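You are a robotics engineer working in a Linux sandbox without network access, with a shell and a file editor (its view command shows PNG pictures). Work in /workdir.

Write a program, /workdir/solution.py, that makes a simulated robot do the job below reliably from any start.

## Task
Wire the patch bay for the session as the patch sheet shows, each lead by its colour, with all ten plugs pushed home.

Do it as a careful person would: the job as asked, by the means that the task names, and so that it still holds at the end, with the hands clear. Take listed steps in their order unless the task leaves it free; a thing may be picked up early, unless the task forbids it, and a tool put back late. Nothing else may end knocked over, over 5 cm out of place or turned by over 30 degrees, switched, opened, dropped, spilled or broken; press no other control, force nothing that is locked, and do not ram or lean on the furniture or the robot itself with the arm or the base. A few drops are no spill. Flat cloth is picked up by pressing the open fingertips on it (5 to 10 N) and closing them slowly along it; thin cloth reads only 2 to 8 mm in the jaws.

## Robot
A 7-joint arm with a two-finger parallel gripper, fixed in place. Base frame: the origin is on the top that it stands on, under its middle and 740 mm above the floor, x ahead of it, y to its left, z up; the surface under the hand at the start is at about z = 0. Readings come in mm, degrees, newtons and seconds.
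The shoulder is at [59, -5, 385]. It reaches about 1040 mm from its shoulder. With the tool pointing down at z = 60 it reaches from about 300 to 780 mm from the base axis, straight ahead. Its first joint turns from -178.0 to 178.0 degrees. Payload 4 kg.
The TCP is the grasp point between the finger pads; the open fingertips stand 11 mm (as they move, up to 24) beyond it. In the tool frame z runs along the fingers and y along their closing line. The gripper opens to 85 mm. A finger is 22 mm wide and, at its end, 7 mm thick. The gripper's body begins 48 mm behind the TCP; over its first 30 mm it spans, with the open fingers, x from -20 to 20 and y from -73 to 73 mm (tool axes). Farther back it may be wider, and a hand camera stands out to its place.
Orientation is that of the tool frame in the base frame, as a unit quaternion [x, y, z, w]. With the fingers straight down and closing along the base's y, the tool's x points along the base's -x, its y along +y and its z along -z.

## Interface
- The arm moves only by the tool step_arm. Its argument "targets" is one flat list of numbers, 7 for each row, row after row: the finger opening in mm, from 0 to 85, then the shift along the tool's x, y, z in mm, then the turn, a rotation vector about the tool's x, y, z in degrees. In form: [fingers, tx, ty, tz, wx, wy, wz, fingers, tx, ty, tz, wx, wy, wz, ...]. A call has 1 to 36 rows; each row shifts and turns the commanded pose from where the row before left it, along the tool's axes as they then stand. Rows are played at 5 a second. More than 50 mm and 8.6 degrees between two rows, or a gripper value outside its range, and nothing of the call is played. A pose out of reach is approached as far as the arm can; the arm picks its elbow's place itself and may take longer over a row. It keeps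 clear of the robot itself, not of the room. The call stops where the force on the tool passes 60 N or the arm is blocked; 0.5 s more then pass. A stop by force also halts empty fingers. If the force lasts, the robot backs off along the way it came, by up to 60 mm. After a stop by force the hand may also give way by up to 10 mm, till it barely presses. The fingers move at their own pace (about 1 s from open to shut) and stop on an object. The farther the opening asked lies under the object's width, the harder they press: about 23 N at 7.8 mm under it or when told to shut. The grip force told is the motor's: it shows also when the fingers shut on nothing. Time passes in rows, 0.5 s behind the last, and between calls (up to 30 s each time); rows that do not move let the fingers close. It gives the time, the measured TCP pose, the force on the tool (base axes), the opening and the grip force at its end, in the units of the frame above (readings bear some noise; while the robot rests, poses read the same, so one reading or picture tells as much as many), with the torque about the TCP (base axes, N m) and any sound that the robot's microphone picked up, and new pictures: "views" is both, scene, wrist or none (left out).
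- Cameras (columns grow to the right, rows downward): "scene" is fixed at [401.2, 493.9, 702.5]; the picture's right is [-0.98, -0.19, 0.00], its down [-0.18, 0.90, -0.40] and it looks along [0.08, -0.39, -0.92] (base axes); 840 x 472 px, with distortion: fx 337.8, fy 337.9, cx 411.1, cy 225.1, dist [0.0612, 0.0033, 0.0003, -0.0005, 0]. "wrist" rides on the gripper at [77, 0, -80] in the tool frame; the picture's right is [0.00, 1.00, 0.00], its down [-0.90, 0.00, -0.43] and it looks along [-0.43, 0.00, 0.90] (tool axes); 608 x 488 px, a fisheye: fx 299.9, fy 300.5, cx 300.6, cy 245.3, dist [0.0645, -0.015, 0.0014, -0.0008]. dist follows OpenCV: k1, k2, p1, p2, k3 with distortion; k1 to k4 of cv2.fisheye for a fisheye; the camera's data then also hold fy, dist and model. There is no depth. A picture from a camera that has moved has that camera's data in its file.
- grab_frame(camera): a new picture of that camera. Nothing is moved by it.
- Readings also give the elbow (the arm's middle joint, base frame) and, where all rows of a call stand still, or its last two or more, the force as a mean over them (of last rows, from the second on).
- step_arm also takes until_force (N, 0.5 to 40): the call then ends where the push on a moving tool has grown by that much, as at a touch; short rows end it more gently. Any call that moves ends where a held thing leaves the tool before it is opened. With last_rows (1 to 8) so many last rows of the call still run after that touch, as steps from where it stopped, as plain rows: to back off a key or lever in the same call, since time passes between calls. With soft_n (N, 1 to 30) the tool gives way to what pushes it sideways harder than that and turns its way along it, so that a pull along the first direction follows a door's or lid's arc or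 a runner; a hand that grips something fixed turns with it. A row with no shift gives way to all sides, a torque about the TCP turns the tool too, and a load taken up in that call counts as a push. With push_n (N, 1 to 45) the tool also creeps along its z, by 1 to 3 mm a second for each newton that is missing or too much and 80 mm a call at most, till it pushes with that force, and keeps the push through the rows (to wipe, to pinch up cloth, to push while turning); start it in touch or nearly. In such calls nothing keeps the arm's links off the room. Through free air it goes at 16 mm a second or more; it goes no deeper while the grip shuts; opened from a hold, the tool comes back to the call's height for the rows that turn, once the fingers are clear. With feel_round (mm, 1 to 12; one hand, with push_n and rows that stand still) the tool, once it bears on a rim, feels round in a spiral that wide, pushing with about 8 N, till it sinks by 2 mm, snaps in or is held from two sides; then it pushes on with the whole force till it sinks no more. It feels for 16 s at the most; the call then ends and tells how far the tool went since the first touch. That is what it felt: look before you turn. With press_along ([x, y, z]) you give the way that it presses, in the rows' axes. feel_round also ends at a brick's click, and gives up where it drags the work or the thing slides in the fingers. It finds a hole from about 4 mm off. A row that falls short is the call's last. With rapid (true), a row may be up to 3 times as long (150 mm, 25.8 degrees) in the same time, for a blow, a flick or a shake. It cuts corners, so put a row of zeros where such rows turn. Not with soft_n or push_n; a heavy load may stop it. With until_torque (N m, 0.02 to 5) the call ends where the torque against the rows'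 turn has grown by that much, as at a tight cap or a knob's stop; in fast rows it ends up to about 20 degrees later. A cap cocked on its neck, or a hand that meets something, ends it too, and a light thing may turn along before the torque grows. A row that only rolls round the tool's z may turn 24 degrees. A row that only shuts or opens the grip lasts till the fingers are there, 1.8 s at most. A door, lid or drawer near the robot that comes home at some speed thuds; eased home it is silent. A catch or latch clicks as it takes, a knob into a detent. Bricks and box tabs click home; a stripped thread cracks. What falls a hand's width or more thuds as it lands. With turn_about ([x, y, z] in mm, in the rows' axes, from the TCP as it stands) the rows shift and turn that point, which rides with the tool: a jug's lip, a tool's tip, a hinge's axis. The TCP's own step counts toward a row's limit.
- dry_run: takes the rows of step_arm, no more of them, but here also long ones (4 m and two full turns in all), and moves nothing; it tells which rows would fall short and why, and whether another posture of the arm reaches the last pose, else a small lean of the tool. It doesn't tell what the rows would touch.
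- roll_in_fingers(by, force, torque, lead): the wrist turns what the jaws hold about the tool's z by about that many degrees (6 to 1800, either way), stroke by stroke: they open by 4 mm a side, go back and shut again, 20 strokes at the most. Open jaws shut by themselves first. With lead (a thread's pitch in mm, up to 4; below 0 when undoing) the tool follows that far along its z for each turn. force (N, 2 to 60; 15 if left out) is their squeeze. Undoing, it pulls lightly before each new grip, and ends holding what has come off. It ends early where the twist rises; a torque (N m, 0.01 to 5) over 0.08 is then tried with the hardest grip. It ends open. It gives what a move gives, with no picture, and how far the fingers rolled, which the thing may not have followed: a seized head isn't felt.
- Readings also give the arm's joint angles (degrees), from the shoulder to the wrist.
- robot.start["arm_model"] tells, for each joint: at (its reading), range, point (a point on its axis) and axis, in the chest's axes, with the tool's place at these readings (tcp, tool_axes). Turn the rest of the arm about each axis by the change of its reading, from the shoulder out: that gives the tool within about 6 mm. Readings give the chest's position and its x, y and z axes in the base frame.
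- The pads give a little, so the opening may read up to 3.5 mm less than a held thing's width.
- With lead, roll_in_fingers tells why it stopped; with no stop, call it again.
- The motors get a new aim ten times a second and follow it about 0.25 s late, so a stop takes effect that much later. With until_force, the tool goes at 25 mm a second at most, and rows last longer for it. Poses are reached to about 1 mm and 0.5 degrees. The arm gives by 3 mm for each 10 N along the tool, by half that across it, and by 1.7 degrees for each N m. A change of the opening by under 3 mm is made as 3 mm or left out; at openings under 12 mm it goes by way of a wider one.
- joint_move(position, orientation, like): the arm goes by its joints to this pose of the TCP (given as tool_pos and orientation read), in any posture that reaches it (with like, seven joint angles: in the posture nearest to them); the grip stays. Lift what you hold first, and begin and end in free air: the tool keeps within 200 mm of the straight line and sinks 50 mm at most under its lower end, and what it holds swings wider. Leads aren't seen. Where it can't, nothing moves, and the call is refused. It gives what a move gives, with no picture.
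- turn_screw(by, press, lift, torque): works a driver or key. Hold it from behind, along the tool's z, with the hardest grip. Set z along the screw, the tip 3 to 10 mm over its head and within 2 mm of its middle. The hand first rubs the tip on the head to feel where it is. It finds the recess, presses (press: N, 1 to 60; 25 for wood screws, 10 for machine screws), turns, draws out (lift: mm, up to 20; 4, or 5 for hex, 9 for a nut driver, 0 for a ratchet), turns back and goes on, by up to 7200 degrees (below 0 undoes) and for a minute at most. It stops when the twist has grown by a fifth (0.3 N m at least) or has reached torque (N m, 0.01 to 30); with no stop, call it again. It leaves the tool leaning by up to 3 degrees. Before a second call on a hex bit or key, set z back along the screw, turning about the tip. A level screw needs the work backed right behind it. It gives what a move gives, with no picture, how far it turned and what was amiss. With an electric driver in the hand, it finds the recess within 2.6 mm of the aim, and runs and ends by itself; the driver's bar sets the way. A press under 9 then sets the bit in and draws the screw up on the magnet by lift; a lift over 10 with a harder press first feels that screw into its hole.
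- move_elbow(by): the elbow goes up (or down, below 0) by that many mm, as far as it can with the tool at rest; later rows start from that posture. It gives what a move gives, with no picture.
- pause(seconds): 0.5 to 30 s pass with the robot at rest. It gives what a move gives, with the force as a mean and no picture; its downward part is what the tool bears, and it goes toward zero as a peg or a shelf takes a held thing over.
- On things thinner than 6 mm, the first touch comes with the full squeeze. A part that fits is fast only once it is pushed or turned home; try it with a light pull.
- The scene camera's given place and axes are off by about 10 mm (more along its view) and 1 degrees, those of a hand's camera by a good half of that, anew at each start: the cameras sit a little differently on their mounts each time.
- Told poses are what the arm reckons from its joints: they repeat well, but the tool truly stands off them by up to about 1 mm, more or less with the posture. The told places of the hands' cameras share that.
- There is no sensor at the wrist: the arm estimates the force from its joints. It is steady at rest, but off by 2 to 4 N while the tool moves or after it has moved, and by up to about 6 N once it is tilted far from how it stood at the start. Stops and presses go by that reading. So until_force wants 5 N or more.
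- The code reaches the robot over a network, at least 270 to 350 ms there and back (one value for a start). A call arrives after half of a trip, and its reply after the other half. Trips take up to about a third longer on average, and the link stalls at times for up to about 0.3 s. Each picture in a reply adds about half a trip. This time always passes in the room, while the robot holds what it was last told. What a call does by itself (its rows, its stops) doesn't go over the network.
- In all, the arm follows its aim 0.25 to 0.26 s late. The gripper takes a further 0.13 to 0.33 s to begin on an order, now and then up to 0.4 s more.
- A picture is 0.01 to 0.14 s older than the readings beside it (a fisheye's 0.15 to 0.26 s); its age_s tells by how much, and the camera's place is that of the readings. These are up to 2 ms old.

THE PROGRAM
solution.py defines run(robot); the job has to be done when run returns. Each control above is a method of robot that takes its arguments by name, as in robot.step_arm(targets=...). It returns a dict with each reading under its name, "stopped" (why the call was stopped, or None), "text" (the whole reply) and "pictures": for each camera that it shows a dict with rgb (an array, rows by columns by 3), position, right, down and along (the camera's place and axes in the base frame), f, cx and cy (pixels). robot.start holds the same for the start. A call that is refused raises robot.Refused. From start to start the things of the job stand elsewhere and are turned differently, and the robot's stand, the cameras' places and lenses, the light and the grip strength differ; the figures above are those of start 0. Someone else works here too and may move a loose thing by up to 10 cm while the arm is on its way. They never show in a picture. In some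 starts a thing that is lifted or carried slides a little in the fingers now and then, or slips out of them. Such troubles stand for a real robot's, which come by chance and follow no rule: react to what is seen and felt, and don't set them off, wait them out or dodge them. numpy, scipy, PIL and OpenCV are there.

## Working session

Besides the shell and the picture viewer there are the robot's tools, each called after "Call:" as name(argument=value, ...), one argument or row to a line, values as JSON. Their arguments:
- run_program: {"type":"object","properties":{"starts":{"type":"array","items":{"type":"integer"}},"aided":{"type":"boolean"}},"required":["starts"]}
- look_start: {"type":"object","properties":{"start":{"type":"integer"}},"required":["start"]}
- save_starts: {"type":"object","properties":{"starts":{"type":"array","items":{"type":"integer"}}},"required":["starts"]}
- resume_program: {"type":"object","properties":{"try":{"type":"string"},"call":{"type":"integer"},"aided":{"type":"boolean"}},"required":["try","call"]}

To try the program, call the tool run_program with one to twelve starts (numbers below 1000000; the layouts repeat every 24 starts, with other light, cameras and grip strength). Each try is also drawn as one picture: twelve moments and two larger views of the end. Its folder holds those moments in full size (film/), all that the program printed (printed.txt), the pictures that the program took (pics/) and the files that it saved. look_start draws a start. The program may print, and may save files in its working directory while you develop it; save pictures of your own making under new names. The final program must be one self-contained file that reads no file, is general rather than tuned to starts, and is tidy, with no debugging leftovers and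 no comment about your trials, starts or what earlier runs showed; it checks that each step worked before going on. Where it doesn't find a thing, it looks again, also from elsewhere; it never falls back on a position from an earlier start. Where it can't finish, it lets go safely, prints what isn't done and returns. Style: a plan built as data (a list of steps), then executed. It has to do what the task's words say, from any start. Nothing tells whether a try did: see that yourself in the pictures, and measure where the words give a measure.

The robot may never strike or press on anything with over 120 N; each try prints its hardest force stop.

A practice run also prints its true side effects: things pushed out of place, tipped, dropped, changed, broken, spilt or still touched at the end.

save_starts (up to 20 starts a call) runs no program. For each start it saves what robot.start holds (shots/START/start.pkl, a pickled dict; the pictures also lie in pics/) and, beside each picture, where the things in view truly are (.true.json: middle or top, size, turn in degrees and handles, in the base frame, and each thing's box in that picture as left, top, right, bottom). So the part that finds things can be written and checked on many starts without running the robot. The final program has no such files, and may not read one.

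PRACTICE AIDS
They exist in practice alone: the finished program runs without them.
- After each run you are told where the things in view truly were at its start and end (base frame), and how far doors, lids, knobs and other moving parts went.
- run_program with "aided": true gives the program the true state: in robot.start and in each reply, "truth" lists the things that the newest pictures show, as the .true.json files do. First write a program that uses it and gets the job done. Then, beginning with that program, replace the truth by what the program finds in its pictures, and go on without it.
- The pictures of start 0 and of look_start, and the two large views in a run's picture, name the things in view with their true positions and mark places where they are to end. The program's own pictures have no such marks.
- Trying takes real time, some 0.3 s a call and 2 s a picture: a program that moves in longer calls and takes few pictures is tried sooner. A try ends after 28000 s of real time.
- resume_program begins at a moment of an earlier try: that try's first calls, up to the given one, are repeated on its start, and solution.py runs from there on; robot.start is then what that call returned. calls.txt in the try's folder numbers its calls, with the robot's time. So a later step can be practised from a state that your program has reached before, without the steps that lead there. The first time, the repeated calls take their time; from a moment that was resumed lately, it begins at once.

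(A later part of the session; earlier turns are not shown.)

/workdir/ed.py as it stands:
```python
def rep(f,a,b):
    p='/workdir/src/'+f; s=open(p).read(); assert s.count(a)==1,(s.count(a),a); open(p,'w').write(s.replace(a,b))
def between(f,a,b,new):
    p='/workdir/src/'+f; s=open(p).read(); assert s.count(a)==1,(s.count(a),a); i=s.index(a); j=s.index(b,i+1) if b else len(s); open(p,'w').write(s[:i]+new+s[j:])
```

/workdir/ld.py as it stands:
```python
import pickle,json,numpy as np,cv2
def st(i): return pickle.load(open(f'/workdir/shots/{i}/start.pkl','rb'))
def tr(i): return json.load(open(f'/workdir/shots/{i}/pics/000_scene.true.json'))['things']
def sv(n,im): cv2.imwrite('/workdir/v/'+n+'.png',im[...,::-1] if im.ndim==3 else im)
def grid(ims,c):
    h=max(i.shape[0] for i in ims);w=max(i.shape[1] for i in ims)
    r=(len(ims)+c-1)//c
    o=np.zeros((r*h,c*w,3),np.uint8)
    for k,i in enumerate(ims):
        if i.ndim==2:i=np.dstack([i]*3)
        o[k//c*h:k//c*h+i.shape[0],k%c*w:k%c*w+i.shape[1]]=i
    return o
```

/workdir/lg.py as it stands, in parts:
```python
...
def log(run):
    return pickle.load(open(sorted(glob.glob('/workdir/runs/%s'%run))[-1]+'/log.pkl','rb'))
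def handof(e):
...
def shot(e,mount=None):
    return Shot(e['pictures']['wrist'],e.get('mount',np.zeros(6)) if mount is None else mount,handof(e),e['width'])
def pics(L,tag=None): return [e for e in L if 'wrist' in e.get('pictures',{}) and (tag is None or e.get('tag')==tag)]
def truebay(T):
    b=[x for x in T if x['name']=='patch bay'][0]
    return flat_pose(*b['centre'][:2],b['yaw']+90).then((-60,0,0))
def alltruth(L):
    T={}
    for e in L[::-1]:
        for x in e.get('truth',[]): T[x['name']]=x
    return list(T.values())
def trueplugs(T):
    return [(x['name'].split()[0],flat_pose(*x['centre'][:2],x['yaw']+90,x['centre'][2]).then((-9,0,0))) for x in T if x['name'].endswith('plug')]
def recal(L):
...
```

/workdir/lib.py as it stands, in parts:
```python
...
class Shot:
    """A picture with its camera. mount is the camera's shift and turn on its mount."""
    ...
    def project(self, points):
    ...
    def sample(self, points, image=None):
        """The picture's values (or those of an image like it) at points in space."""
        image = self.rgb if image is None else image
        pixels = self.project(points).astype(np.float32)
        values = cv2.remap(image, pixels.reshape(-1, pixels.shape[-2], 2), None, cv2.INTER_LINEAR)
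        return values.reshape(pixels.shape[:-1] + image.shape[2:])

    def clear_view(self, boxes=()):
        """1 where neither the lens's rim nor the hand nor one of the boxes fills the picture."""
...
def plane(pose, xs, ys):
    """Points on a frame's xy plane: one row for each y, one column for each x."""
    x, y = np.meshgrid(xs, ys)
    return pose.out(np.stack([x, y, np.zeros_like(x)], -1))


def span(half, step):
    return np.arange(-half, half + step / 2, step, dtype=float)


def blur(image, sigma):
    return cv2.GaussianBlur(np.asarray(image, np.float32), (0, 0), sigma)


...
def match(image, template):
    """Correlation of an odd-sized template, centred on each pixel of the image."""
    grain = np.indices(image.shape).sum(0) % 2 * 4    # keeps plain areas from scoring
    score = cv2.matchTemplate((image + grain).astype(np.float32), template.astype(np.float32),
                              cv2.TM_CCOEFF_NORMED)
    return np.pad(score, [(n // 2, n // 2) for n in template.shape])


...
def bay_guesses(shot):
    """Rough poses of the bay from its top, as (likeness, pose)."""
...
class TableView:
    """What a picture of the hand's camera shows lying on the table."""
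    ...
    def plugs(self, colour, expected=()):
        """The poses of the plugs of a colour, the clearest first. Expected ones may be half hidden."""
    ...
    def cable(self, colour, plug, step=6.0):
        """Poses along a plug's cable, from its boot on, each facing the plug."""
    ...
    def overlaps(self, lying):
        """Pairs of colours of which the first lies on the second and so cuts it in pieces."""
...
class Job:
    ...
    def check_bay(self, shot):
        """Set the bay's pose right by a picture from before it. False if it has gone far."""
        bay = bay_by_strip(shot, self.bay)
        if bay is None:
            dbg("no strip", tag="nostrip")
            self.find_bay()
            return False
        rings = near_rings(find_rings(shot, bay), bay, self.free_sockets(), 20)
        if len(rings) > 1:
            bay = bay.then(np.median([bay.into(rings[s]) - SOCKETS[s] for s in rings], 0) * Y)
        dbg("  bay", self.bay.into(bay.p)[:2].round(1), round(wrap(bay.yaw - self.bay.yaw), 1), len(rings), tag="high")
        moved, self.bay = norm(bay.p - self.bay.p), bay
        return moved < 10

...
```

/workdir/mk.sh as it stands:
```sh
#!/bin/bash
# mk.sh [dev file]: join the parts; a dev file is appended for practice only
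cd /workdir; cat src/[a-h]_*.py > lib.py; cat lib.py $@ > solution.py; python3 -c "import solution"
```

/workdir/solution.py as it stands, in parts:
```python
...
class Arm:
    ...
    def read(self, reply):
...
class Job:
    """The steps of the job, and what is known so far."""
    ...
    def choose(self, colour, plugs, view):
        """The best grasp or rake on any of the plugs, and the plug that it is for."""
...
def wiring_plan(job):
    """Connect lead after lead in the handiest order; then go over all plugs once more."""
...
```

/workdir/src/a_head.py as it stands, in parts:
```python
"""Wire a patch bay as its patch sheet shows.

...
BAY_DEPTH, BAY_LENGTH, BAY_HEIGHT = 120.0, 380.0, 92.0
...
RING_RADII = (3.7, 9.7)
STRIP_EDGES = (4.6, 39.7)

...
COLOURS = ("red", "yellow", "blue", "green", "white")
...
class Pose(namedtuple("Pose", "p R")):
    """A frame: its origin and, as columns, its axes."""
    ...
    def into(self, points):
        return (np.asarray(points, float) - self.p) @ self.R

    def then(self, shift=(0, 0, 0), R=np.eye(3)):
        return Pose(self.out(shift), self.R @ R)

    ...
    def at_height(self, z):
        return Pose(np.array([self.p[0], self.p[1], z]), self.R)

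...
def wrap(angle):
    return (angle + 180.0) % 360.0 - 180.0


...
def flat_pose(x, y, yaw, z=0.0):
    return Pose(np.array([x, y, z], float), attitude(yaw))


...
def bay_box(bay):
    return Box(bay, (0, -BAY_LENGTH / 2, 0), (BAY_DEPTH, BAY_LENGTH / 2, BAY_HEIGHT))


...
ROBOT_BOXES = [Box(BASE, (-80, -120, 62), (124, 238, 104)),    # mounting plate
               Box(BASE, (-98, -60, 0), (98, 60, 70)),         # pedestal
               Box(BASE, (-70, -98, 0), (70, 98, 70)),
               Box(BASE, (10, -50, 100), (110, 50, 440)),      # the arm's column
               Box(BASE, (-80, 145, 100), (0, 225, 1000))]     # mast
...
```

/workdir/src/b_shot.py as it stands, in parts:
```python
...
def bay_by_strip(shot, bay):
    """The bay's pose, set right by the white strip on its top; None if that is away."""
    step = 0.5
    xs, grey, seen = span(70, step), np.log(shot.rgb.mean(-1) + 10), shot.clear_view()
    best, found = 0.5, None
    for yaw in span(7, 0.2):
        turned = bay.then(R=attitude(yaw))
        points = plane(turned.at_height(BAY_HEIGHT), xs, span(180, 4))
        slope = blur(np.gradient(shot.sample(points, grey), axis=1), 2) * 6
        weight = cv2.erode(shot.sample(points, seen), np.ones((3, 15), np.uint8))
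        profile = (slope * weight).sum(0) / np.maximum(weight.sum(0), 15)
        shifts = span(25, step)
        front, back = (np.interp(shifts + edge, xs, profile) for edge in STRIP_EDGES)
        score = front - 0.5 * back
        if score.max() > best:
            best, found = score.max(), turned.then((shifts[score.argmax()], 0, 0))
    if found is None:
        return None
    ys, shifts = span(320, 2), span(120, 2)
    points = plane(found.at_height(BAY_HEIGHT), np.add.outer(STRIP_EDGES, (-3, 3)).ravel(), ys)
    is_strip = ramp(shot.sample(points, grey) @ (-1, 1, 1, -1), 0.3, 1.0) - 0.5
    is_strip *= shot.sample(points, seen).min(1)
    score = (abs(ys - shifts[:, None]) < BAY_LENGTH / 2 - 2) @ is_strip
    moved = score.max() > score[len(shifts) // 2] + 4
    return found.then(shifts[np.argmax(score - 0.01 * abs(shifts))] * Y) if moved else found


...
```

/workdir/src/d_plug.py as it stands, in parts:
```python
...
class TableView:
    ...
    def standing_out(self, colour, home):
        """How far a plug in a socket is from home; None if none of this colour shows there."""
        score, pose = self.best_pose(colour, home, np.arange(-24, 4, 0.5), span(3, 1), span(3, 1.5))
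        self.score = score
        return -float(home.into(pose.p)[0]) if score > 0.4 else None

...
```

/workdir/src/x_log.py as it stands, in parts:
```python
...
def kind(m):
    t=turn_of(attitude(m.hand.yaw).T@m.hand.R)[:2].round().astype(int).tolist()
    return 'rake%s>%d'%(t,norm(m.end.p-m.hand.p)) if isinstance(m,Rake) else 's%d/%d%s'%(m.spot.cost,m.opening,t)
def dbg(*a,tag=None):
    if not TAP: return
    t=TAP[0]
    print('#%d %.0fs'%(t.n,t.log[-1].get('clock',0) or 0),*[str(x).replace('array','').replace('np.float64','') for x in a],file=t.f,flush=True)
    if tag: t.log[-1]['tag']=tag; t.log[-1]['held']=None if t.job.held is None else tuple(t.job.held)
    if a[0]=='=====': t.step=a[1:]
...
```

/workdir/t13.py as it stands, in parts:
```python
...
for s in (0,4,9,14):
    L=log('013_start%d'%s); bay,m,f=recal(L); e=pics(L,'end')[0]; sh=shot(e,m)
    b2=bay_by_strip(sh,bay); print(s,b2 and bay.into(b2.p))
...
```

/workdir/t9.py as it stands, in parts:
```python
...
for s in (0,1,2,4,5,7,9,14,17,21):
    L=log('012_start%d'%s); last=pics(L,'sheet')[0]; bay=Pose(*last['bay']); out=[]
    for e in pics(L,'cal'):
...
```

```bash
cd /workdir && cat > t14.py <<'EOF'
from lg import *
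np.set_printoptions(precision=2,suppress=True,linewidth=200)
for s in (0,4,9,14):
    L=log('013_start%d'%s); bay,m,f=recal(L); D=[]
    tb=truebay(alltruth(L)); 
    for e in pics(L)[1:]:
        sh=shot(e,m); c=bay.into(sh.camera.p)
        if c[2]<180 or abs(c[1])>170 or c[0]>60: continue
        xs=np.arange(-15,60,.25); pts=plane(bay.at_height(92),xs,np.clip(c[1],-120,120)+span(60,2))
        w=sh.sample(pts,sh.clear_view()); g=sh.sample(pts,np.log(sh.rgb.mean(-1)+10))
        ok=w.min(1)>0.9
        if ok.sum()<15: continue
        p=np.gradient(blur(g[ok],3).mean(0))
        D.append([-c[0]/(c[2]-92),xs[p[:120].argmax()],xs[180:][p[180:].argmin()],c[2]])
    D=np.array(D); D=D[D[:,0].argsort()]
    print(s,tb.into(bay.p),m,np.polyfit(D[:,0],D[:,1],1),np.polyfit(D[:,0],D[:,2],1)); print(D.T[:,::max(1,len(D)//10)])
print([x for x in alltruth(L) if x['name']=='patch bay'])
EOF
python3 t14.py
```

```text
0 [-0.83 -0.4   0.  ] [ 0.29 -3.68 15.98  0.04 -0.25  0.23] [1.19 1.61] [ 1.07 37.4 ]
[[  0.21   0.43   0.47   0.48   1.22   1.36   1.57   1.63   1.64]
 [  2.     1.5    2.75   1.25   5.5    3.25   3.     3.     3.  ]
 [ 37.75  37.    38.    37.75  41.    39.    38.5   38.75  38.5 ]
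 [402.49 322.39 278.3  370.5  195.62 215.6  191.64 193.9  194.71]]
4 [-0.76  0.72  0.  ] [-0.94  0.28  2.81 -0.13 -0.41  0.34] [1.49 0.89] [ 1.84 36.22]
[[  0.17   0.47   0.49   0.49   0.58   0.68   1.34   1.46   1.52]
 [  1.25   1.     2.     2.75   2.     0.25   3.5    2.75   3.25]
 [ 36.75  36.5   37.5   37.5   37.75  36.25  39.75  38.25  39.  ]
 [415.89 385.79 296.29 207.99 337.55 337.06 227.13 208.59 204.02]]
9 [-0.29 -0.18  0.  ] [ 3.44  1.74 21.62 -0.13 -0.48  0.51] [1.02 1.86] [ 1.01 36.69]
[[ -0.09   0.17   0.41   0.46   0.48   0.6    0.64   0.69   0.69   0.71   1.38   1.56   1.57   1.76]
 [  2.25   2.     2.25   2.     2.75   2.     2.     2.5    2.5    2.75   3.5    3.25   4.     3.5 ]
 [ 36.75  36.75  37.    37.25  37.25  37.    37.    37.25  37.5   37.75  38.5   37.75  38.75  38.25]
 [369.48 399.95 320.48 370.13 278.13 368.82 368.51 318.53 317.49 318.29 215.8  190.73 192.33 189.46]]
14 [ 0.93 -0.9   0.  ] [-1.3   2.24  3.48  0.48 -0.51  0.16] [1.17 2.14] [ 1.66 36.6 ]
[[  0.16   0.46   1.01   1.31   1.55]
 [  2.25   2.5    4.     3.5    3.75]
 [ 37.    37.    38.5   39.25  38.75]
 [418.13 294.04 208.65 227.43 202.43]]
[{'name': 'patch bay', 'centre': [497.0, -242.0, 46.0], 'size': [380.0, 120.0, 92.0], 'yaw': 135.0, 'tilt': 0, 'foot_top_z': [0.0, 92.0]}]
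```

```bash
cd /workdir && python3 - <<'EOF'
from ed import *
rep('a_head.py','STRIP_EDGES = (4.6, 39.7)','STRIP_EDGES, STRIP_HEIGHT = (1.6, 36.7), 93.3')
s=open('src/b_shot.py').read().replace('at_height(BAY_HEIGHT)','at_height(STRIP_HEIGHT)'); open('src/b_shot.py','w').write(s)
rep('d_plug.py','        self.score = score\n','')
rep('d_plug.py','if score > 0.4 else None','if score > 0.3 else None')
EOF
./mk.sh src/x_log.py && cat > t15.py <<'EOF'
import solution as S, time
from solution import *
from ld import *
import lg
class A: pass
for s in range(24):
    T=tr(s); j=Job.__new__(Job); j.bay=Pose(*lg.truebay(T)); j.seated={}; j.misses=[]; j.overlaps=set()
    t=[x for x in T if x['name']=='patch sheet']; j.sheet=flat_pose(*t[0]['centre'][:2],t[0]['yaw']+90).then((-26,0,0)) if t else None
    j.wiring=dict(red=[('out',0),('in',1)],yellow=[('out',3),('in',0)],blue=[('out',4),('in',5)],green=[('out',1),('in',2)],white=[('out',5),('in',4)])
    j.lying={}
    for c,P in lg.trueplugs(T): j.lying.setdefault(c,[]).append(Pose(*P).at_height(7))
    t0=time.time(); plan=wiring_plan(j); t1=time.time()
    o=[]
    for st_ in plan[:10:2]:
        m,p=j.choose(st_.colour,j.lying.get(st_.colour,[]),None)
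        o.append('%s%s%d '%(st_.colour[0].upper(),st_.socket[0][0],st_.socket[1])+('%d,%d,%d %s'%(*j.bay.into(p.p)[:2],wrap(p.yaw-j.bay.yaw),kind(m).replace(' ','').replace('s0/26','').replace('[0,0]','')) if m else 'NONE%d'%len(j.lying.get(st_.colour,[]))))
    print(s,' | '.join(o),'%.1f'%(time.time()-t1))
EOF
python3 t15.py
```

```text
Traceback (most recent call last):
  File "/workdir/t15.py", line 15, in <module>
    m,p=j.choose(st_.colour,j.lying.get(st_.colour,[]),None)
        ~~~~~~~~^^^^^^^^^^^^^^^^^^^^^^^^^^^^^^^^^^^^^^^^^^^^
  File "/workdir/solution.py", line 1035, in choose
    dbg("  choose", [(where(p), m and (round(m.cost), kind(m))) for m, p in choices], tag=view and "look")
                      ~~~~~^^^
  File "/workdir/solution.py", line 1397, in where
    b=TAP[0].job.bay; return (*[int(round(v)) for v in b.into(p.p)[:2]],round(wrap(p.yaw-b.yaw)))
      ~~~^^^
IndexError: list index out of range
```

```bash
cd /workdir && wc -l src/[a-h]*; sed -i 's/^class A: pass/S.where=lambda p:0/' t15.py && python3 t15.py
```

```text
  183 src/a_head.py
  270 src/b_shot.py
   30 src/c_sheet.py
  151 src/d_plug.py
  142 src/e_arm.py
   92 src/f_grasp.py
  459 src/g_job.py
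   64 src/h_run.py
 1391 total
0 Yo3 -19,-248,22  | Ro0 130,291,-18 [9,0] | Gi2 -1,324,6 s50/26[18,5] | Bi5 NONE2 | Wi4 -2,-424,19 [0,-10] 3.1Traceback (most recent call last):
  File "/workdir/t15.py", line 7, in <module>
    T=tr(s); j=Job.__new__(Job); j.bay=Pose(*lg.truebay(T)); j.seated={}; j.misses=[]; j.overlaps=set()
                                             ~~~~~~~~~~^^^
  File "/workdir/lg.py", line 13, in truebay
    b=[x for x in T if x['name']=='patch bay'][0]
      ~~~~~~~~~~~~~~~~~~~~~~~~~~~~~~~~~~~~~~~~^^^
IndexError: list index out of range
```

```bash
cd /workdir && cat >> ld.py <<'EOF'
def tr2(i):
    T=tr(i)
    for x in json.load(open(f'/workdir/shots/{i}/pics/000_wrist.true.json'))['things']:
        if not any(y['name']==x['name'] and y.get('centre')==x.get('centre') for y in T): T.append(x)
    return T
EOF
ls shots | tr '\n' ' '; python3 - <<'EOF'
from ld import *
for s in range(24):
    T=tr2(s); n=[x['name'] for x in T]; print(s,'bay' if 'patch bay' in n else '---','sheet' if 'patch sheet' in n else '---',[ (c,n.count(c+' plug')) for c in ('red','yellow','blue','green','white') if n.count(c+' plug')!=2],end='; ')
EOF
grep -n "blue" -A8 runs/013_start0/printed.txt | head -50
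```

```text
0 1 10 11 12 13 14 15 16 17 18 19 2 20 21 22 23 3 4 5 6 7 8 9 0 bay --- []; 1 --- --- []; 2 bay sheet [('red', 1)]; 3 --- sheet []; 4 --- --- []; 5 --- --- [('red', 0)]; 6 bay sheet [('red', 1)]; 7 --- sheet []; 8 --- --- []; 9 bay --- []; 10 bay sheet [('red', 1)]; 11 bay --- []; 12 bay --- []; 13 --- sheet []; 14 --- sheet []; 15 bay --- []; 16 --- --- []; 17 bay --- [('red', 1)]; 18 bay --- []; 19 --- --- []; 20 bay --- []; 21 bay --- []; 22 bay --- []; 23 bay --- []; 23:#38 100s ===== blue ('in', 5)
24-#38 100s choose [(([ 213., -335.]), -16, (25, -5.0, 26.0))]
25-#39 105s choose [(([ 215., -336.]), -16, (30, -5.0, 26.0)), (([ 204., -377.]), -16, (170, -43.0, 17.0))]
26-#42 112s grip True [-0.7 -0.8 -0.1] 13.6 [ 5.3  0.  -7.5] [-22.  12.  -1.] [ 0.79  0.76 -0.33]
27-#44 118s high None roll 0.0 14.4
28-#44 118s TROUBLE the bay is no longer where it was
29-   # 45 HEARD thud
30:#46 122s ===== blue ('out', 4)
31-#46 122s choose [(([ 215., -336.]), -16, (30, -5.0, 26.0)), (([ 204., -377.]), -16, (170, -43.0, 17.0))]
32-#47 126s choose []
33-#48 129s choose []
34-#49 132s choose [(([-105., -306.]), -39, (0, -5.0, 26.0)), (([ -68., -166.]), 2, (3, -5.0, 26.0))]
35-#50 135s choose [(([ -66., -165.]), 3, (0, -5.0, 26.0)), (([-102., -306.]), -39, (2, -5.0, 26.0))]
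36-#53 142s grip True [ 0.9  0.6 -0.1] 14.0 [ 4.2 -0.  -0.4] [0. 0. 0.] [-0.53  1.34 -0.94]
37-#55 146s high (([-2., -0.,  0.]), 0.2) roll 0.0 10.3
38-#56 149s ring {}
```

```bash
cd /workdir && python3 - <<'EOF'
s=open('t15.py').read()
s=s.replace("T=tr(s); j=Job.__new__(Job); j.bay=Pose(*lg.truebay(T));","T=tr2(s); j=Job.__new__(Job); P_=st(s)['pictures']; j.bay=max(bay_guesses(Shot(P_['scene']))[:1]+bay_guesses(Shot(P_['wrist']))[:1],key=lambda g:g[0])[1];")
s=s.replace("if t else None","if t else j.bay.then((300,0,0))")
open('t15.py','w').write(s)
EOF
python3 t15.py; cat > t16.py <<'EOF'
from lg import *
ims=[]
for s in (0,1,2,4,5,7,9,14,17,21):
    L=log('012_start%d'%s); O=set()
    for e in pics(L,'survey'):
        sh=shot(e); V=TableView(sh,ROBOT_BOXES+[bay_box(Pose(*e['bay']))])
        seen={c:V.plugs(c)[:2] for c in COLOURS}; o=V.overlaps(seen); O|=o
        im=e['pictures']['wrist']['rgb'].copy()
        for c in seen:
            for p in seen[c]:
                for q in V.cable(c,p)[2::2]: cv2.circle(im,tuple(sh.project(q.p).astype(int).tolist()),1,(255,0,255),-1)
        cv2.putText(im,'%d %s'%(s,[a[0]+'>'+b[0] for a,b in o]),(5,20),0,.7,(255,0,255),2)
        if o or s in (0,4): ims.append(im[:400])
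    print(s,O,round(bay_guesses(shot(pics(L)[1]))[0][0],2))
sv('a',grid(ims[:9],3))
EOF
python3 t16.py
```

```text
0 Yo3 2,-252,24  | Ro0 133,293,-17 [9,0] | Bi5 240,-331,-14 [0,-25] | Gi2 0,321,8 s50/26[18,5] | Wi4 25,-427,21 [0,-10] 1.1
1 Yo3 -54,-212,-7  | Ro0 78,273,10 [6,-5] | Bi5 -5,-304,-6 [0,-15] | Wi4 -37,-403,-5 [0,-20] | Gi2 151,333,-4 [18,0] 1.8
2 Yo3 151,-264,11 [0,-15] | Ro0 37,266,13 [3,0] | Bi5 48,-305,-4 [-3,0] | Gi2 -30,330,19 [18,0] | Wi4 31,-398,9 [0,-25] 0.6
3 Yo3 99,-268,15 [-6,0] | Ro0 -35,225,14  | Gi2 0,342,14 [18,0] | Bi5 190,-325,17 s50/26[-13,-19] | Wi4 23,-431,15 [0,-20] 1.6
4 Ri1 -82,171,-2 [3,0] | Yo3 -86,-207,-3  | Bi5 72,-256,-28 [6,-5] | Wi4 98,-418,-12 [0,-25] | Gi2 -55,319,30 s110/18[27,0] 0.9
5 Go1 45,348,45 s50/26[15,-14] | Yo3 -7,-223,1 [0,-10] | Ri1 NONE0 | Bi5 132,-245,4 [-6,0] | Wi4 118,-401,28 [0,-20] 0.5
6 Yo3 3,-271,-16 [-3,0] | Ro0 59,276,-16 [15,0] | Bi5 6,-309,-18 [0,-10] | Wi4 -82,-388,-28 [0,-10] | Gi2 168,297,23 [18,0] 1.5
7 Yo3 125,-303,-17 [-9,0] | Ro0 90,255,-7 s110/18[12,5] | Bi5 18,-316,-14 [-3,0] | Gi2 182,304,-1 rake[25,0]>50 | Wi4 -24,-425,-20 [0,-10] 3.1
8 Yo3 -6,-239,-13 [0,-15] | Bi5 134,-283,16 [-9,0] | Wi4 125,-376,24 s50/26[0,-35] | Ro0 NONE2 | Gi2 107,357,-10 s110/18[24,0] 3.6
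9 Ri1 -72,136,6  | Yo3 0,-226,9 [0,-15] | Bi5 139,-340,27 s50/26[-18,-5] | Gi2 146,336,1 [18,0] | Wi4 -44,-430,32 [-3,-10] 1.0
10 Yo3 26,-282,150 [15,5] | Ro0 -1,252,13 [3,-20] | Bi5 82,-314,2 [0,-25] | Gi2 83,345,6 [12,0] | Wi4 -23,-453,24 [0,-15] 1.9
11 Ri1 -91,153,40  | Yo3 33,-266,4  | Gi2 49,369,2 s110/18[27,0] | Bi5 180,-332,-17 [0,-25] | Wi4 3,-418,23 [-3,0] 2.4
12 Yo3 155,-211,3  | Ro0 3,273,3 [9,0] | Bi5 52,-311,1  | Gi2 19,318,1 [18,0] | Wi4 42,-425,41 [0,-10] 1.9
13 Yo3 35,-243,8 [9,0] | Ro0 172,214,17  | Bi5 -3,-323,4  | Gi2 110,339,-4 s110/18[21,0] | Wi4 124,-420,0 [0,-25] 0.9
14 Yo3 -72,-142,-28  | Ro0 81,270,-9 [6,0] | Bi5 38,-273,-22 [0,-5] | Gi2 7,365,5 s110/18[27,0] | Wi4 -45,-395,9 [-3,0] 2.8
15 Yo3 -2,-226,2 [0,-15] | Ro0 131,258,8 [6,5] | Bi5 -8,-313,-6 [-3,-10] | Gi2 -31,322,-3 [18,0] | Wi4 -33,-394,5 [0,-20] 0.5
16 Yo3 -19,-227,10 [3,0] | Ro0 18,278,14 [9,0] | Bi5 91,-276,4 [-3,-5] | Gi2 -47,345,41 s50/26[13,-24] | Wi4 -23,-387,-26  2.6
17 Yo3 11,-252,20 [3,0] | Ro0 107,226,23 s110/18[3,0] | Bi5 193,-290,-18 [-3,-10] | Gi2 -88,276,6 rake[30,0]>69 | Wi4 135,-437,14 [0,-20] 1.8
18 Go1 192,247,12 [6,0] | Yo3 -97,-183,-15  | Ro0 -21,268,-24 [12,0] | Bi5 -102,-282,-15  | Wi4 63,-339,-50 [0,-25] 0.0
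19 Ri1 -105,155,-3  | Yo3 -117,-164,0  | Bi5 -1,-303,4 [-6,0] | Wi4 -3,-426,2 [-3,-15] | Gi2 51,331,-2 [18,0] 0.4
20 Ri1 -108,185,-2 [9,0] | Yo3 -58,-220,2  | Bi5 168,-253,-24 [-6,0] | Wi4 127,-349,1 [0,-25] | Gi2 28,304,-15 s50/26[18,5] 1.1
21 Ri1 -79,196,17 [6,0] | Yo3 -78,-148,-9  | Bi5 3,-289,-10 [-3,0] | Gi2 27,318,15 s110/18[24,0] | Wi4 23,-372,29 [-18,0] 1.0
22 Yo3 -90,-199,23  | Ro0 145,269,14 [3,0] | Bi5 -84,-306,-4  | Gi2 66,366,-19 rake[30,0]>69 | Wi4 -75,-431,37 [-3,-10] 0.8
23 Yo3 24,-254,-6 [6,-5] | Ro0 6,258,-9 [12,0] | Bi5 25,-292,-1 [-3,0] | Gi2 65,376,9 s110/18[27,0] | Wi4 149,-335,-19 [0,-25] 3.2
0 {('yellow', 'white'), ('green', 'red')} 0.79
1 set() 0.79
2 set() 0.82
4 set() 0.78
5 {('yellow', 'blue')} 0.77
7 {('yellow', 'blue')} 0.85
9 set() 0.76
14 {('yellow', 'white'), ('yellow', 'blue')} 0.77
17 {('yellow', 'blue')} 0.82
21 {('yellow', 'white')} 0.75
```

View /workdir/v/a.png

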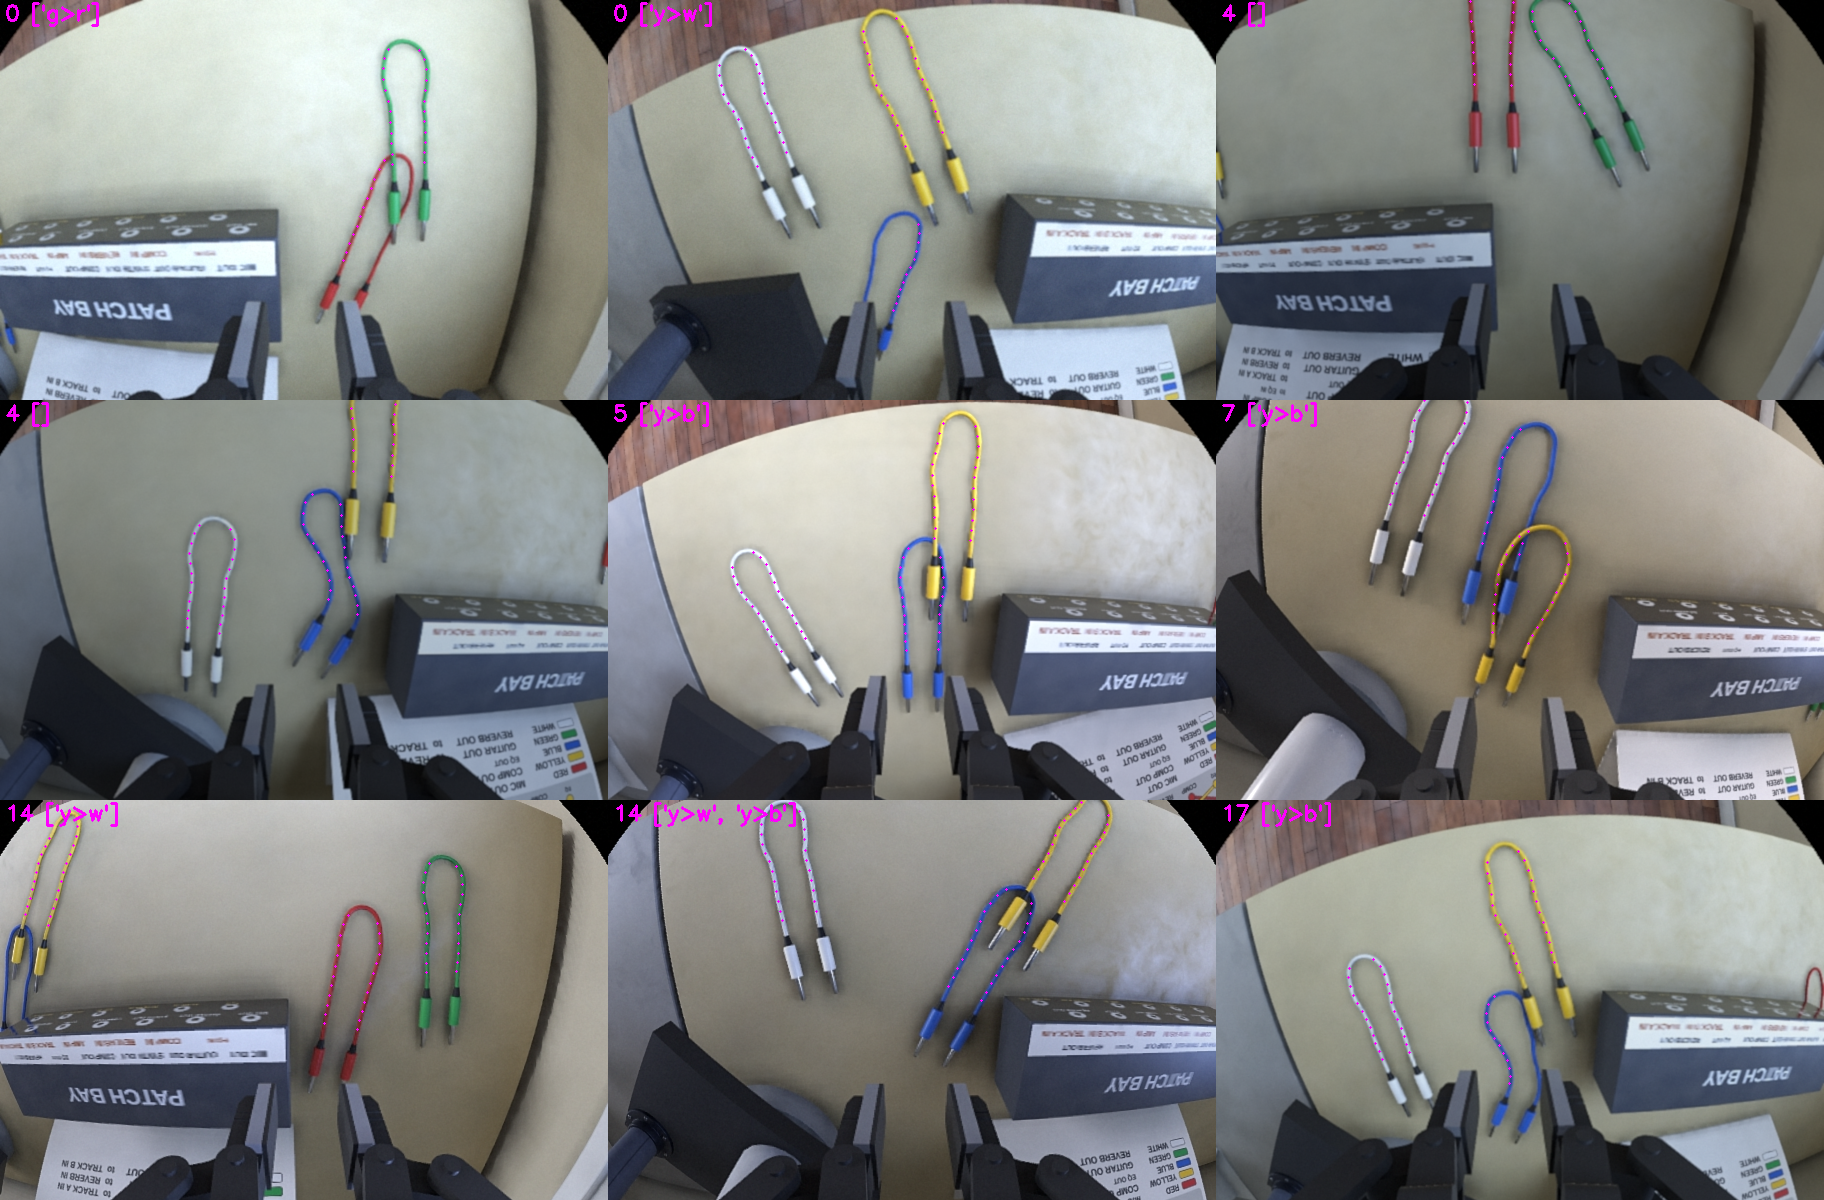

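```bash
cd /workdir && ./mk.sh src/x_log.py
```

```text
(no output)
```

Call:
run_program(
  starts=[0,4,7,9,14,17],
  aided=true,
)

```text
start 0: the program ran to its end; ended at 962 s after 375 calls; force stops 0; side effects: none; picture: runs/014_start0/film.png
truly, at the start (base frame, mm): red patch lead middle [849.0, 168.0, 3.0]; red plug middle [812.0, 49.0, 7.0], turned 153.0 degrees; red plug middle [775.0, 68.0, 7.0], turned 153.0 degrees; yellow patch lead middle [255.0, 387.0, 3.0]; yellow plug middle [304.0, 272.0, 7.0], turned -166.0 degrees; yellow plug middle [263.0, 262.0, 7.0], turned -166.0 degrees; blue patch lead middle [209.0, 173.0, 3.0]; blue plug middle [179.0, 52.0, 7.0], turned 156.0 degrees; blue plug middle [141.0, 69.0, 7.0], turned 156.0 degrees; green patch lead middle [892.0, 296.0, 4.0]; green plug middle [906.0, 172.0, 7.0], turned 177.0 degrees; green plug middle [867.0, 174.0, 8.0], turned 178.0 degrees; white patch lead middle [83.0, 395.0, 3.0]; white plug middle [127.0, 279.0, 7.0], turned -169.0 degrees; white plug middle [86.0, 271.0, 7.0], turned -169.0 degrees; patch bay middle [537.0, 167.0, 46.0], turned 172.0 degrees
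truly, at the end (base frame, mm): red patch lead middle [663.0, 332.0, 36.0]; red plug middle [699.0, 215.0, 71.0], turned 173.0 degrees; red plug middle [616.0, 227.0, 32.0], turned 171.0 degrees; yellow patch lead middle [464.0, 380.0, 33.0]; yellow plug middle [532.0, 239.0, 71.0], turned 172.0 degrees; yellow plug middle [319.0, 326.0, 8.0], turned 33.0 degrees; blue patch lead middle [462.0, 356.0, 24.0]; blue plug middle [394.0, 258.0, 32.0], turned 171.0 degrees; blue plug middle [477.0, 247.0, 71.0], turned 173.0 degrees; green patch lead middle [626.0, 331.0, 25.0]; green plug middle [643.0, 223.0, 71.0], turned -8.0 degrees; green plug middle [560.0, 235.0, 32.0], turned -8.0 degrees; white patch lead middle [454.0, 369.0, 29.0]; white plug middle [449.0, 250.0, 32.0], turned 172.0 degrees; white plug middle [422.0, 254.0, 71.0], turned 172.0 degrees; patch bay middle [537.0, 167.0, 46.0], turned 172.0 degrees
Not done: connect yellow ('in', 0) - the plug was lost or caught before its socket
9 of 10 plugs are home.

start 4: the program ran to its end; ended at 715 s after 286 calls; force stops 0; side effects: none; picture: runs/014_start4/film.png
truly, at the start (base frame, mm): red patch lead middle [828.0, -207.0, 3.0]; red plug middle [753.0, -308.0, 7.0], turned 135.0 degrees; red plug middle [725.0, -276.0, 7.0], turned 132.0 degrees; yellow patch lead middle [544.0, 96.0, 3.0]; yellow plug middle [464.0, -1.0, 7.0], turned 131.0 degrees; yellow plug middle [437.0, 30.0, 7.0], turned 132.0 degrees; blue patch lead middle [398.0, 18.0, 3.0]; blue plug middle [314.0, -73.0, 7.0], turned 106.0 degrees; blue plug middle [302.0, -33.0, 7.0], turned 106.0 degrees; green patch lead middle [869.0, -292.0, 3.0]; green plug middle [853.0, -416.0, 7.0], turned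 163.0 degrees; green plug middle [813.0, -404.0, 7.0], turned 164.0 degrees; white patch lead middle [278.0, 107.0, 3.0]; white plug middle [184.0, 24.0, 7.0], turned 122.0 degrees; white plug middle [162.0, 60.0, 7.0], turned 122.0 degrees
truly, at the end (base frame, mm): red patch lead middle [723.0, -209.0, 29.0]; red plug middle [606.0, -247.0, 32.0], turned 133.0 degrees; red plug middle [664.0, -308.0, 71.0], turned 134.0 degrees; yellow patch lead middle [668.0, -162.0, 30.0]; yellow plug middle [548.0, -187.0, 71.0], turned 133.0 degrees; yellow plug middle [645.0, -288.0, 32.0], turned 134.0 degrees; blue patch lead middle [569.0, -46.0, 38.0]; blue plug middle [452.0, -85.0, 32.0], turned 133.0 degrees; blue plug middle [510.0, -146.0, 71.0], turned 133.0 degrees; green patch lead middle [688.0, -158.0, 42.0]; green plug middle [625.0, -268.0, 71.0], turned 134.0 degrees; green plug middle [568.0, -207.0, 32.0], turned 133.0 degrees; white patch lead middle [561.0, -3.0, 17.0]; white plug middle [491.0, -125.0, 32.0], turned 134.0 degrees; white plug middle [423.0, 17.0, 7.0], turned 97.0 degrees; patch bay middle [507.0, -245.0, 46.0], turned 134.0 degrees
Not done: connect white ('out', 5) - the plug sits badly in the fingers
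9 of 10 plugs are home.

start 7: the program ran to its end; ended at 1202 s after 391 calls; force stops 0; side effects: none; picture: runs/014_start7/film.png
truly, at the start (base frame, mm): red patch lead middle [794.0, -319.0, 3.0]; red plug middle [722.0, -422.0, 7.0], turned 135.0 degrees; red plug middle [692.0, -392.0, 7.0], turned 135.0 degrees; yellow patch lead middle [345.0, -14.0, 5.0]; yellow plug middle [259.0, -104.0, 7.0], turned 125.0 degrees; yellow plug middle [235.0, -70.0, 7.0], turned 125.0 degrees; blue patch lead middle [399.0, 80.0, 3.0]; blue plug middle [315.0, -12.0, 7.0], turned 128.0 degrees; blue plug middle [289.0, 22.0, 7.0], turned 128.0 degrees; green patch lead middle [799.0, -443.0, 3.0]; green plug middle [737.0, -552.0, 7.0], turned 141.0 degrees; green plug middle [705.0, -525.0, 7.0], turned 141.0 degrees; white patch lead middle [348.0, 173.0, 3.0]; white plug middle [255.0, 90.0, 7.0], turned 122.0 degrees; white plug middle [233.0, 125.0, 7.0], turned 122.0 degrees; patch sheet middle [417.0, -481.0, 133.0], turned 136.0 degrees
truly, at the end (base frame, mm): red patch lead middle [798.0, -136.0, 2.0]; red plug middle [812.0, -66.0, -151.0], turned -129.0 degrees; red plug middle [703.0, -267.0, 71.0], turned 144.0 degrees; yellow patch lead middle [676.0, -125.0, 33.0]; yellow plug middle [567.0, -168.0, 71.0], turned 144.0 degrees; yellow plug middle [680.0, -250.0, 32.0], turned 144.0 degrees; blue patch lead middle [560.0, -28.0, 28.0]; blue plug middle [454.0, -86.0, 32.0], turned 144.0 degrees; blue plug middle [522.0, -135.0, 71.0], turned 144.0 degrees; green patch lead middle [696.0, -114.0, 41.0]; green plug middle [658.0, -234.0, 71.0], turned 144.0 degrees; green plug middle [590.0, -185.0, 32.0], turned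 144.0 degrees; white patch lead middle [555.0, -10.0, 41.0]; white plug middle [499.0, -119.0, 32.0], turned 144.0 degrees; white plug middle [477.0, -102.0, 71.0], turned 144.0 degrees; patch bay middle [537.0, -233.0, 46.0], turned 144.0 degrees
Not done: connect red ('in', 1) - no loose red plug was found within reach
9 of 10 plugs are home.

start 9: the program ran to its end; ended at 847 s after 334 calls; force stops 0; side effects: none; picture: runs/014_start9/film.png
truly, at the start (base frame, mm): red patch lead middle [688.0, 406.0, 3.0]; red plug middle [718.0, 284.0, 7.0], turned -176.0 degrees; red plug middle [676.0, 281.0, 7.0], turned -176.0 degrees; yellow patch lead middle [275.0, 341.0, 3.0]; yellow plug middle [311.0, 220.0, 7.0], turned -173.0 degrees; yellow plug middle [269.0, 215.0, 7.0], turned -173.0 degrees; blue patch lead middle [153.0, 195.0, 3.0]; blue plug middle [195.0, 86.0, 7.0], turned -155.0 degrees; blue plug middle [157.0, 69.0, 7.0], turned -155.0 degrees; green patch lead middle [888.0, 178.0, 3.0]; green plug middle [909.0, 55.0, 7.0], turned 180.0 degrees; green plug middle [867.0, 55.0, 7.0], turned 180.0 degrees; white patch lead middle [30.0, 368.0, 3.0]; white plug middle [112.0, 274.0, 7.0], turned -149.0 degrees; white plug middle [77.0, 252.0, 7.0], turned -149.0 degrees; patch bay middle [537.0, 156.0, 46.0], turned 180.0 degrees
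truly, at the end (base frame, mm): red patch lead middle [659.0, 336.0, 30.0]; red plug middle [608.0, 225.0, 32.0], turned 179.0 degrees; red plug middle [691.0, 225.0, 71.0], turned -180.0 degrees; yellow patch lead middle [589.0, 331.0, 32.0]; yellow plug middle [524.0, 227.0, 71.0], turned 179.0 degrees; yellow plug middle [663.0, 225.0, 32.0], turned 180.0 degrees; blue patch lead middle [437.0, 336.0, 30.0]; blue plug middle [384.0, 227.0, 32.0], turned 179.0 degrees; blue plug middle [467.0, 226.0, 71.0], turned 180.0 degrees; green patch lead middle [596.0, 346.0, 42.0]; green plug middle [635.0, 225.0, 71.0], turned 179.0 degrees; green plug middle [552.0, 226.0, 32.0], turned 179.0 degrees; white patch lead middle [392.0, 362.0, 17.0]; white plug middle [439.0, 227.0, 32.0], turned 180.0 degrees; white plug middle [289.0, 271.0, 8.0], turned 148.0 degrees; patch bay middle [537.0, 156.0, 46.0], turned 180.0 degrees
Not done: connect white ('out', 5) - the plug jammed in its socket
9 of 10 plugs are home.

start 14: the program ran to its end; ended at 1780 s after 491 calls; force stops 0; side effects: none; picture: runs/014_start14/film.png
truly, at the start (base frame, mm): red patch lead middle [747.0, -368.0, 3.0]; red plug middle [657.0, -455.0, 7.0], turned 125.0 degrees; red plug middle [633.0, -421.0, 7.0], turned 125.0 degrees; yellow patch lead middle [591.0, 9.0, 4.0]; yellow plug middle [480.0, -48.0, 7.0], turned 106.0 degrees; yellow plug middle [465.0, -1.0, 7.0], turned 104.0 degrees; blue patch lead middle [433.0, -12.0, 3.0]; blue plug middle [325.0, -71.0, 7.0], turned 109.0 degrees; blue plug middle [309.0, -32.0, 7.0], turned 111.0 degrees; green patch lead middle [874.0, -393.0, 3.0]; green plug middle [810.0, -500.0, 7.0], turned 139.0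 degrees; green plug middle [778.0, -473.0, 7.0], turned 139.0 degrees; white patch lead middle [343.0, 223.0, 3.0]; white plug middle [288.0, 110.0, 7.0], turned 144.0 degrees; white plug middle [254.0, 135.0, 7.0], turned 144.0 degrees; patch sheet middle [327.0, -390.0, 133.0], turned 136.0 degrees
truly, at the end (base frame, mm): red patch lead middle [690.0, -190.0, 27.0]; red plug middle [596.0, -242.0, 32.0], turned 135.0 degrees; red plug middle [656.0, -301.0, 71.0], turned 136.0 degrees; yellow patch lead middle [651.0, -186.0, 42.0]; yellow plug middle [536.0, -183.0, 71.0], turned 135.0 degrees; yellow plug middle [636.0, -281.0, 32.0], turned 135.0 degrees; blue patch lead middle [555.0, -53.0, 31.0]; blue plug middle [496.0, -143.0, 71.0], turned 136.0 degrees; blue plug middle [437.0, -85.0, 32.0], turned 135.0 degrees; green patch lead middle [876.0, -397.0, 3.0]; green plug middle [808.0, -499.0, 7.0], turned 137.0 degrees; green plug middle [790.0, -487.0, 7.0], turned 144.0 degrees; white patch lead middle [547.0, -26.0, 33.0]; white plug middle [477.0, -124.0, 32.0], turned 136.0 degrees; white plug middle [457.0, -104.0, 71.0], turned 136.0 degrees; patch bay middle [497.0, -242.0, 46.0], turned 135.0 degrees
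Not done: connect green ('in', 2) - no loose green plug was found within reach
Not done: connect green ('out', 1) - no loose green plug was found within reach
8 of 10 plugs are home.

start 17: the program ran to its end; ended at 558 s after 209 calls; force stops 0; side effects: none; picture: runs/014_start17/film.png
truly, at the start (base frame, mm): red patch lead middle [705.0, -359.0, 4.0]; red plug middle [624.0, -453.0, 7.0], turned 149.0 degrees; yellow patch lead middle [471.0, 105.0, 3.0]; yellow plug middle [420.0, -9.0, 7.0], turned 146.0 degrees; yellow plug middle [385.0, 15.0, 7.0], turned 146.0 degrees; blue patch lead middle [338.0, 7.0, 3.0]; blue plug middle [247.0, -80.0, 7.0], turned 108.0 degrees; blue plug middle [235.0, -40.0, 7.0], turned 108.0 degrees; green patch lead middle [914.0, -310.0, 3.0]; green plug middle [838.0, -408.0, 7.0], turned 133.0 degrees; green plug middle [810.0, -377.0, 7.0], turned 133.0 degrees; white patch lead middle [271.0, 177.0, 3.0]; white plug middle [210.0, 68.0, 7.0], turned 141.0 degrees; white plug middle [178.0, 95.0, 7.0], turned 141.0 degrees; patch bay middle [534.0, -213.0, 46.0], turned 128.0 degrees
truly, at the end (base frame, mm): red patch lead middle [713.0, -235.0, 30.0]; red plug middle [684.0, -291.0, 71.0], turned 128.0 degrees; red plug middle [633.0, -225.0, 32.0], turned -52.0 degrees; yellow patch lead middle [688.0, -131.0, 49.0]; yellow plug middle [580.0, -159.0, 71.0], turned 128.0 degrees; yellow plug middle [667.0, -269.0, 32.0], turned 129.0 degrees; blue patch lead middle [613.0, -23.0, 30.0]; blue plug middle [494.0, -49.0, 32.0], turned 128.0 degrees; blue plug middle [546.0, -115.0, 71.0], turned 128.0 degrees; green patch lead middle [688.0, -126.0, 64.0]; green plug middle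 [650.0, -247.0, 71.0], turned 128.0 degrees; green plug middle [598.0, -181.0, 32.0], turned 128.0 degrees; white patch lead middle [611.0, -4.0, 42.0]; white plug middle [528.0, -93.0, 32.0], turned 128.0 degrees; white plug middle [511.0, -71.0, 71.0], turned 129.0 degrees; patch bay middle [534.0, -213.0, 46.0], turned 128.0 degrees
10 of 10 plugs are home.
```

```bash
cd /workdir; cat > sm.py <<'EOF'
# sm.py RUNGLOB : one line per connect; sm.py RUN a:b : lines of those calls
import sys,glob,re
for d in sorted(glob.glob('/workdir/runs/'+sys.argv[1]),key=lambda d:int(d.split('start')[-1])):
    L=open(d+'/dbg.txt').read().split('\n')
    if len(sys.argv)>2:
        a,b=map(int,sys.argv[2].split(':'))
        for l in L:
            m=re.match(r'#(\d+) \d+s +(.*)',l)
            if m and a<=int(m[1])<=b: print(m[1],re.sub(r' +',' ',m[2]).replace(', ',',').replace("'",''))
        continue
    out=[d.split('/')[-1]+':']; cur=['prep']; 
    def flush():
        body=cur[1:]
        if body and body!=['s0']: out.append(' '.join(cur)+' |')
    for l in L:
        m=re.match(r'#(\d+) \d+s +(.*)',l)
        if not m:
            if l: cur.append(l)
            continue
        n,t=m[1],m[2]
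        if t.startswith('====='):
            flush(); w=re.findall(r'\w+',t); cur=['#%s %s%s%s'%(n,w[0][0].upper(),w[1][0],w[2])]
        elif t.startswith('grip'): cur.append(t.split()[1].split('/')[0])
        elif t.startswith('raked'): cur.append('rake')
        elif t.startswith('TROUBLE'): cur.append('!'+t[8:].replace('the ','').replace('plug ','')[:26])
        elif t.startswith('HEARD'): cur.append('~'+t[6:])
        elif t.startswith('STOP'): cur.append('STOP('+t[5:22]+')')
        elif t.startswith('no strip') or t.startswith('CRASH') or t.startswith('note'): cur.append(t)
        elif t.startswith('gap') and (t=='gap None' or abs(float(t[4:]))>2.5): cur.append(t[:8])
    flush(); print(*out)
EOF
python3 sm.py '014*'
```

```text
014_start0: #9 Go1 s110 STOP(stopped in row 7:) s0 !did not find its socket | #91 Yi0 s0 !was lost or caught before  | #104 Yi0 s0 !was lost or caught before  | #118 Yi0 s0 !was lost or caught before  | #132 Yi0 s0 !was lost or caught before  | #208 Wi4 s0 !sits badly in fingers | #220 Wi4 s0 !did not find its socket | #256 Wo5 s0 !did not find its socket | #292 Yi0 s130 !fingers did not close on a | #306 Yi0 s136 s0 !was lost or caught before  | #338 Yi0 s0 !was lost or caught before  | #351 Yi0 s0 !was lost or caught before  |
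014_start4: #70 Gi2 s110 s0 | #97 Go1 s0 !sits badly in fingers | #173 Wo5 s0 !sits badly in fingers | #185 Wo5 s0 !sits badly in fingers | #198 Wo5 s0 !sits badly in fingers | #211 Wo5 s0 !sits badly in fingers | #233 Wo5 s0 !sits badly in fingers | #245 Wo5 s0 !sits badly in fingers | #258 Wo5 s0 !sits badly in fingers | #271 Wo5 s0 !sits badly in fingers |
014_start7: #27 Yi0 s0 gap 22.3 !jammed in its socket | #53 Yi0 gap None gap None gap None !is not in its socket | #103 Ro0 s110 s0 | #132 Ri1 rake !no loose red was found wit | #160 Ri1 !no loose red was found wit | #180 Ri1 !no loose red was found wit | #200 Ri1 !no loose red was found wit | #220 Gi2 rake s0 | #260 Wi4 s0 gap 12.0 | #301 Ri1 !no loose red was found wit | #321 Ri1 !no loose red was found wit | #341 Ri1 !no loose red was found wit | #361 Ri1 !no loose red was found wit |
014_start9: #105 Bi5 s50 s0 | #163 Wo5 s0 !did not find its socket | #184 Wo5 s0 !did not find its socket | #206 Wo5 s0 !did not find its socket | #228 Wo5 s0 !sits badly in fingers | #250 Wo5 s0 !did not find its socket | #271 Wo5 s0 !did not find its socket | #293 Wo5 s0 !did not find its socket | #315 Wo5 s0 !jammed in its socket |
014_start14: #25 Yi0 s90 s0 | #82 Ro0 s160 s0 | #111 Ri1 STOP(stopped in row 6:) !fingers landed on somethin | #116 Ri1 s136 s0 gap 19.5 !jammed in its socket | #155 Ri1 gap None gap None gap None !is not in its socket | #176 Gi2 s110 !fingers did not close on a | #185 Gi2 s110 !fingers did not close on a | #194 Gi2 s110 !fingers did not close on a | #203 Gi2 !no loose green was found w | #223 Go1 !no loose green was found w | #243 Go1 !no loose green was found w | #263 Go1 s110 !fingers did not close on a | #281 Go1 !no loose green was found w | #333 Gi2 !no loose green was found w | #353 Gi2 !no loose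 green was found w | #370 Gi2 !no loose green was found w | #389 Gi2 !no loose green was found w | #411 Go1 !no loose green was found w | #430 Go1 !no loose green was found w | #449 Go1 !no loose green was found w | #467 Go1 !no loose green was found w |
014_start17: #102 Gi2 s110 STOP(stopped in row 5:) !fingers landed on somethin | #137 Go1 s130 s0 |
```

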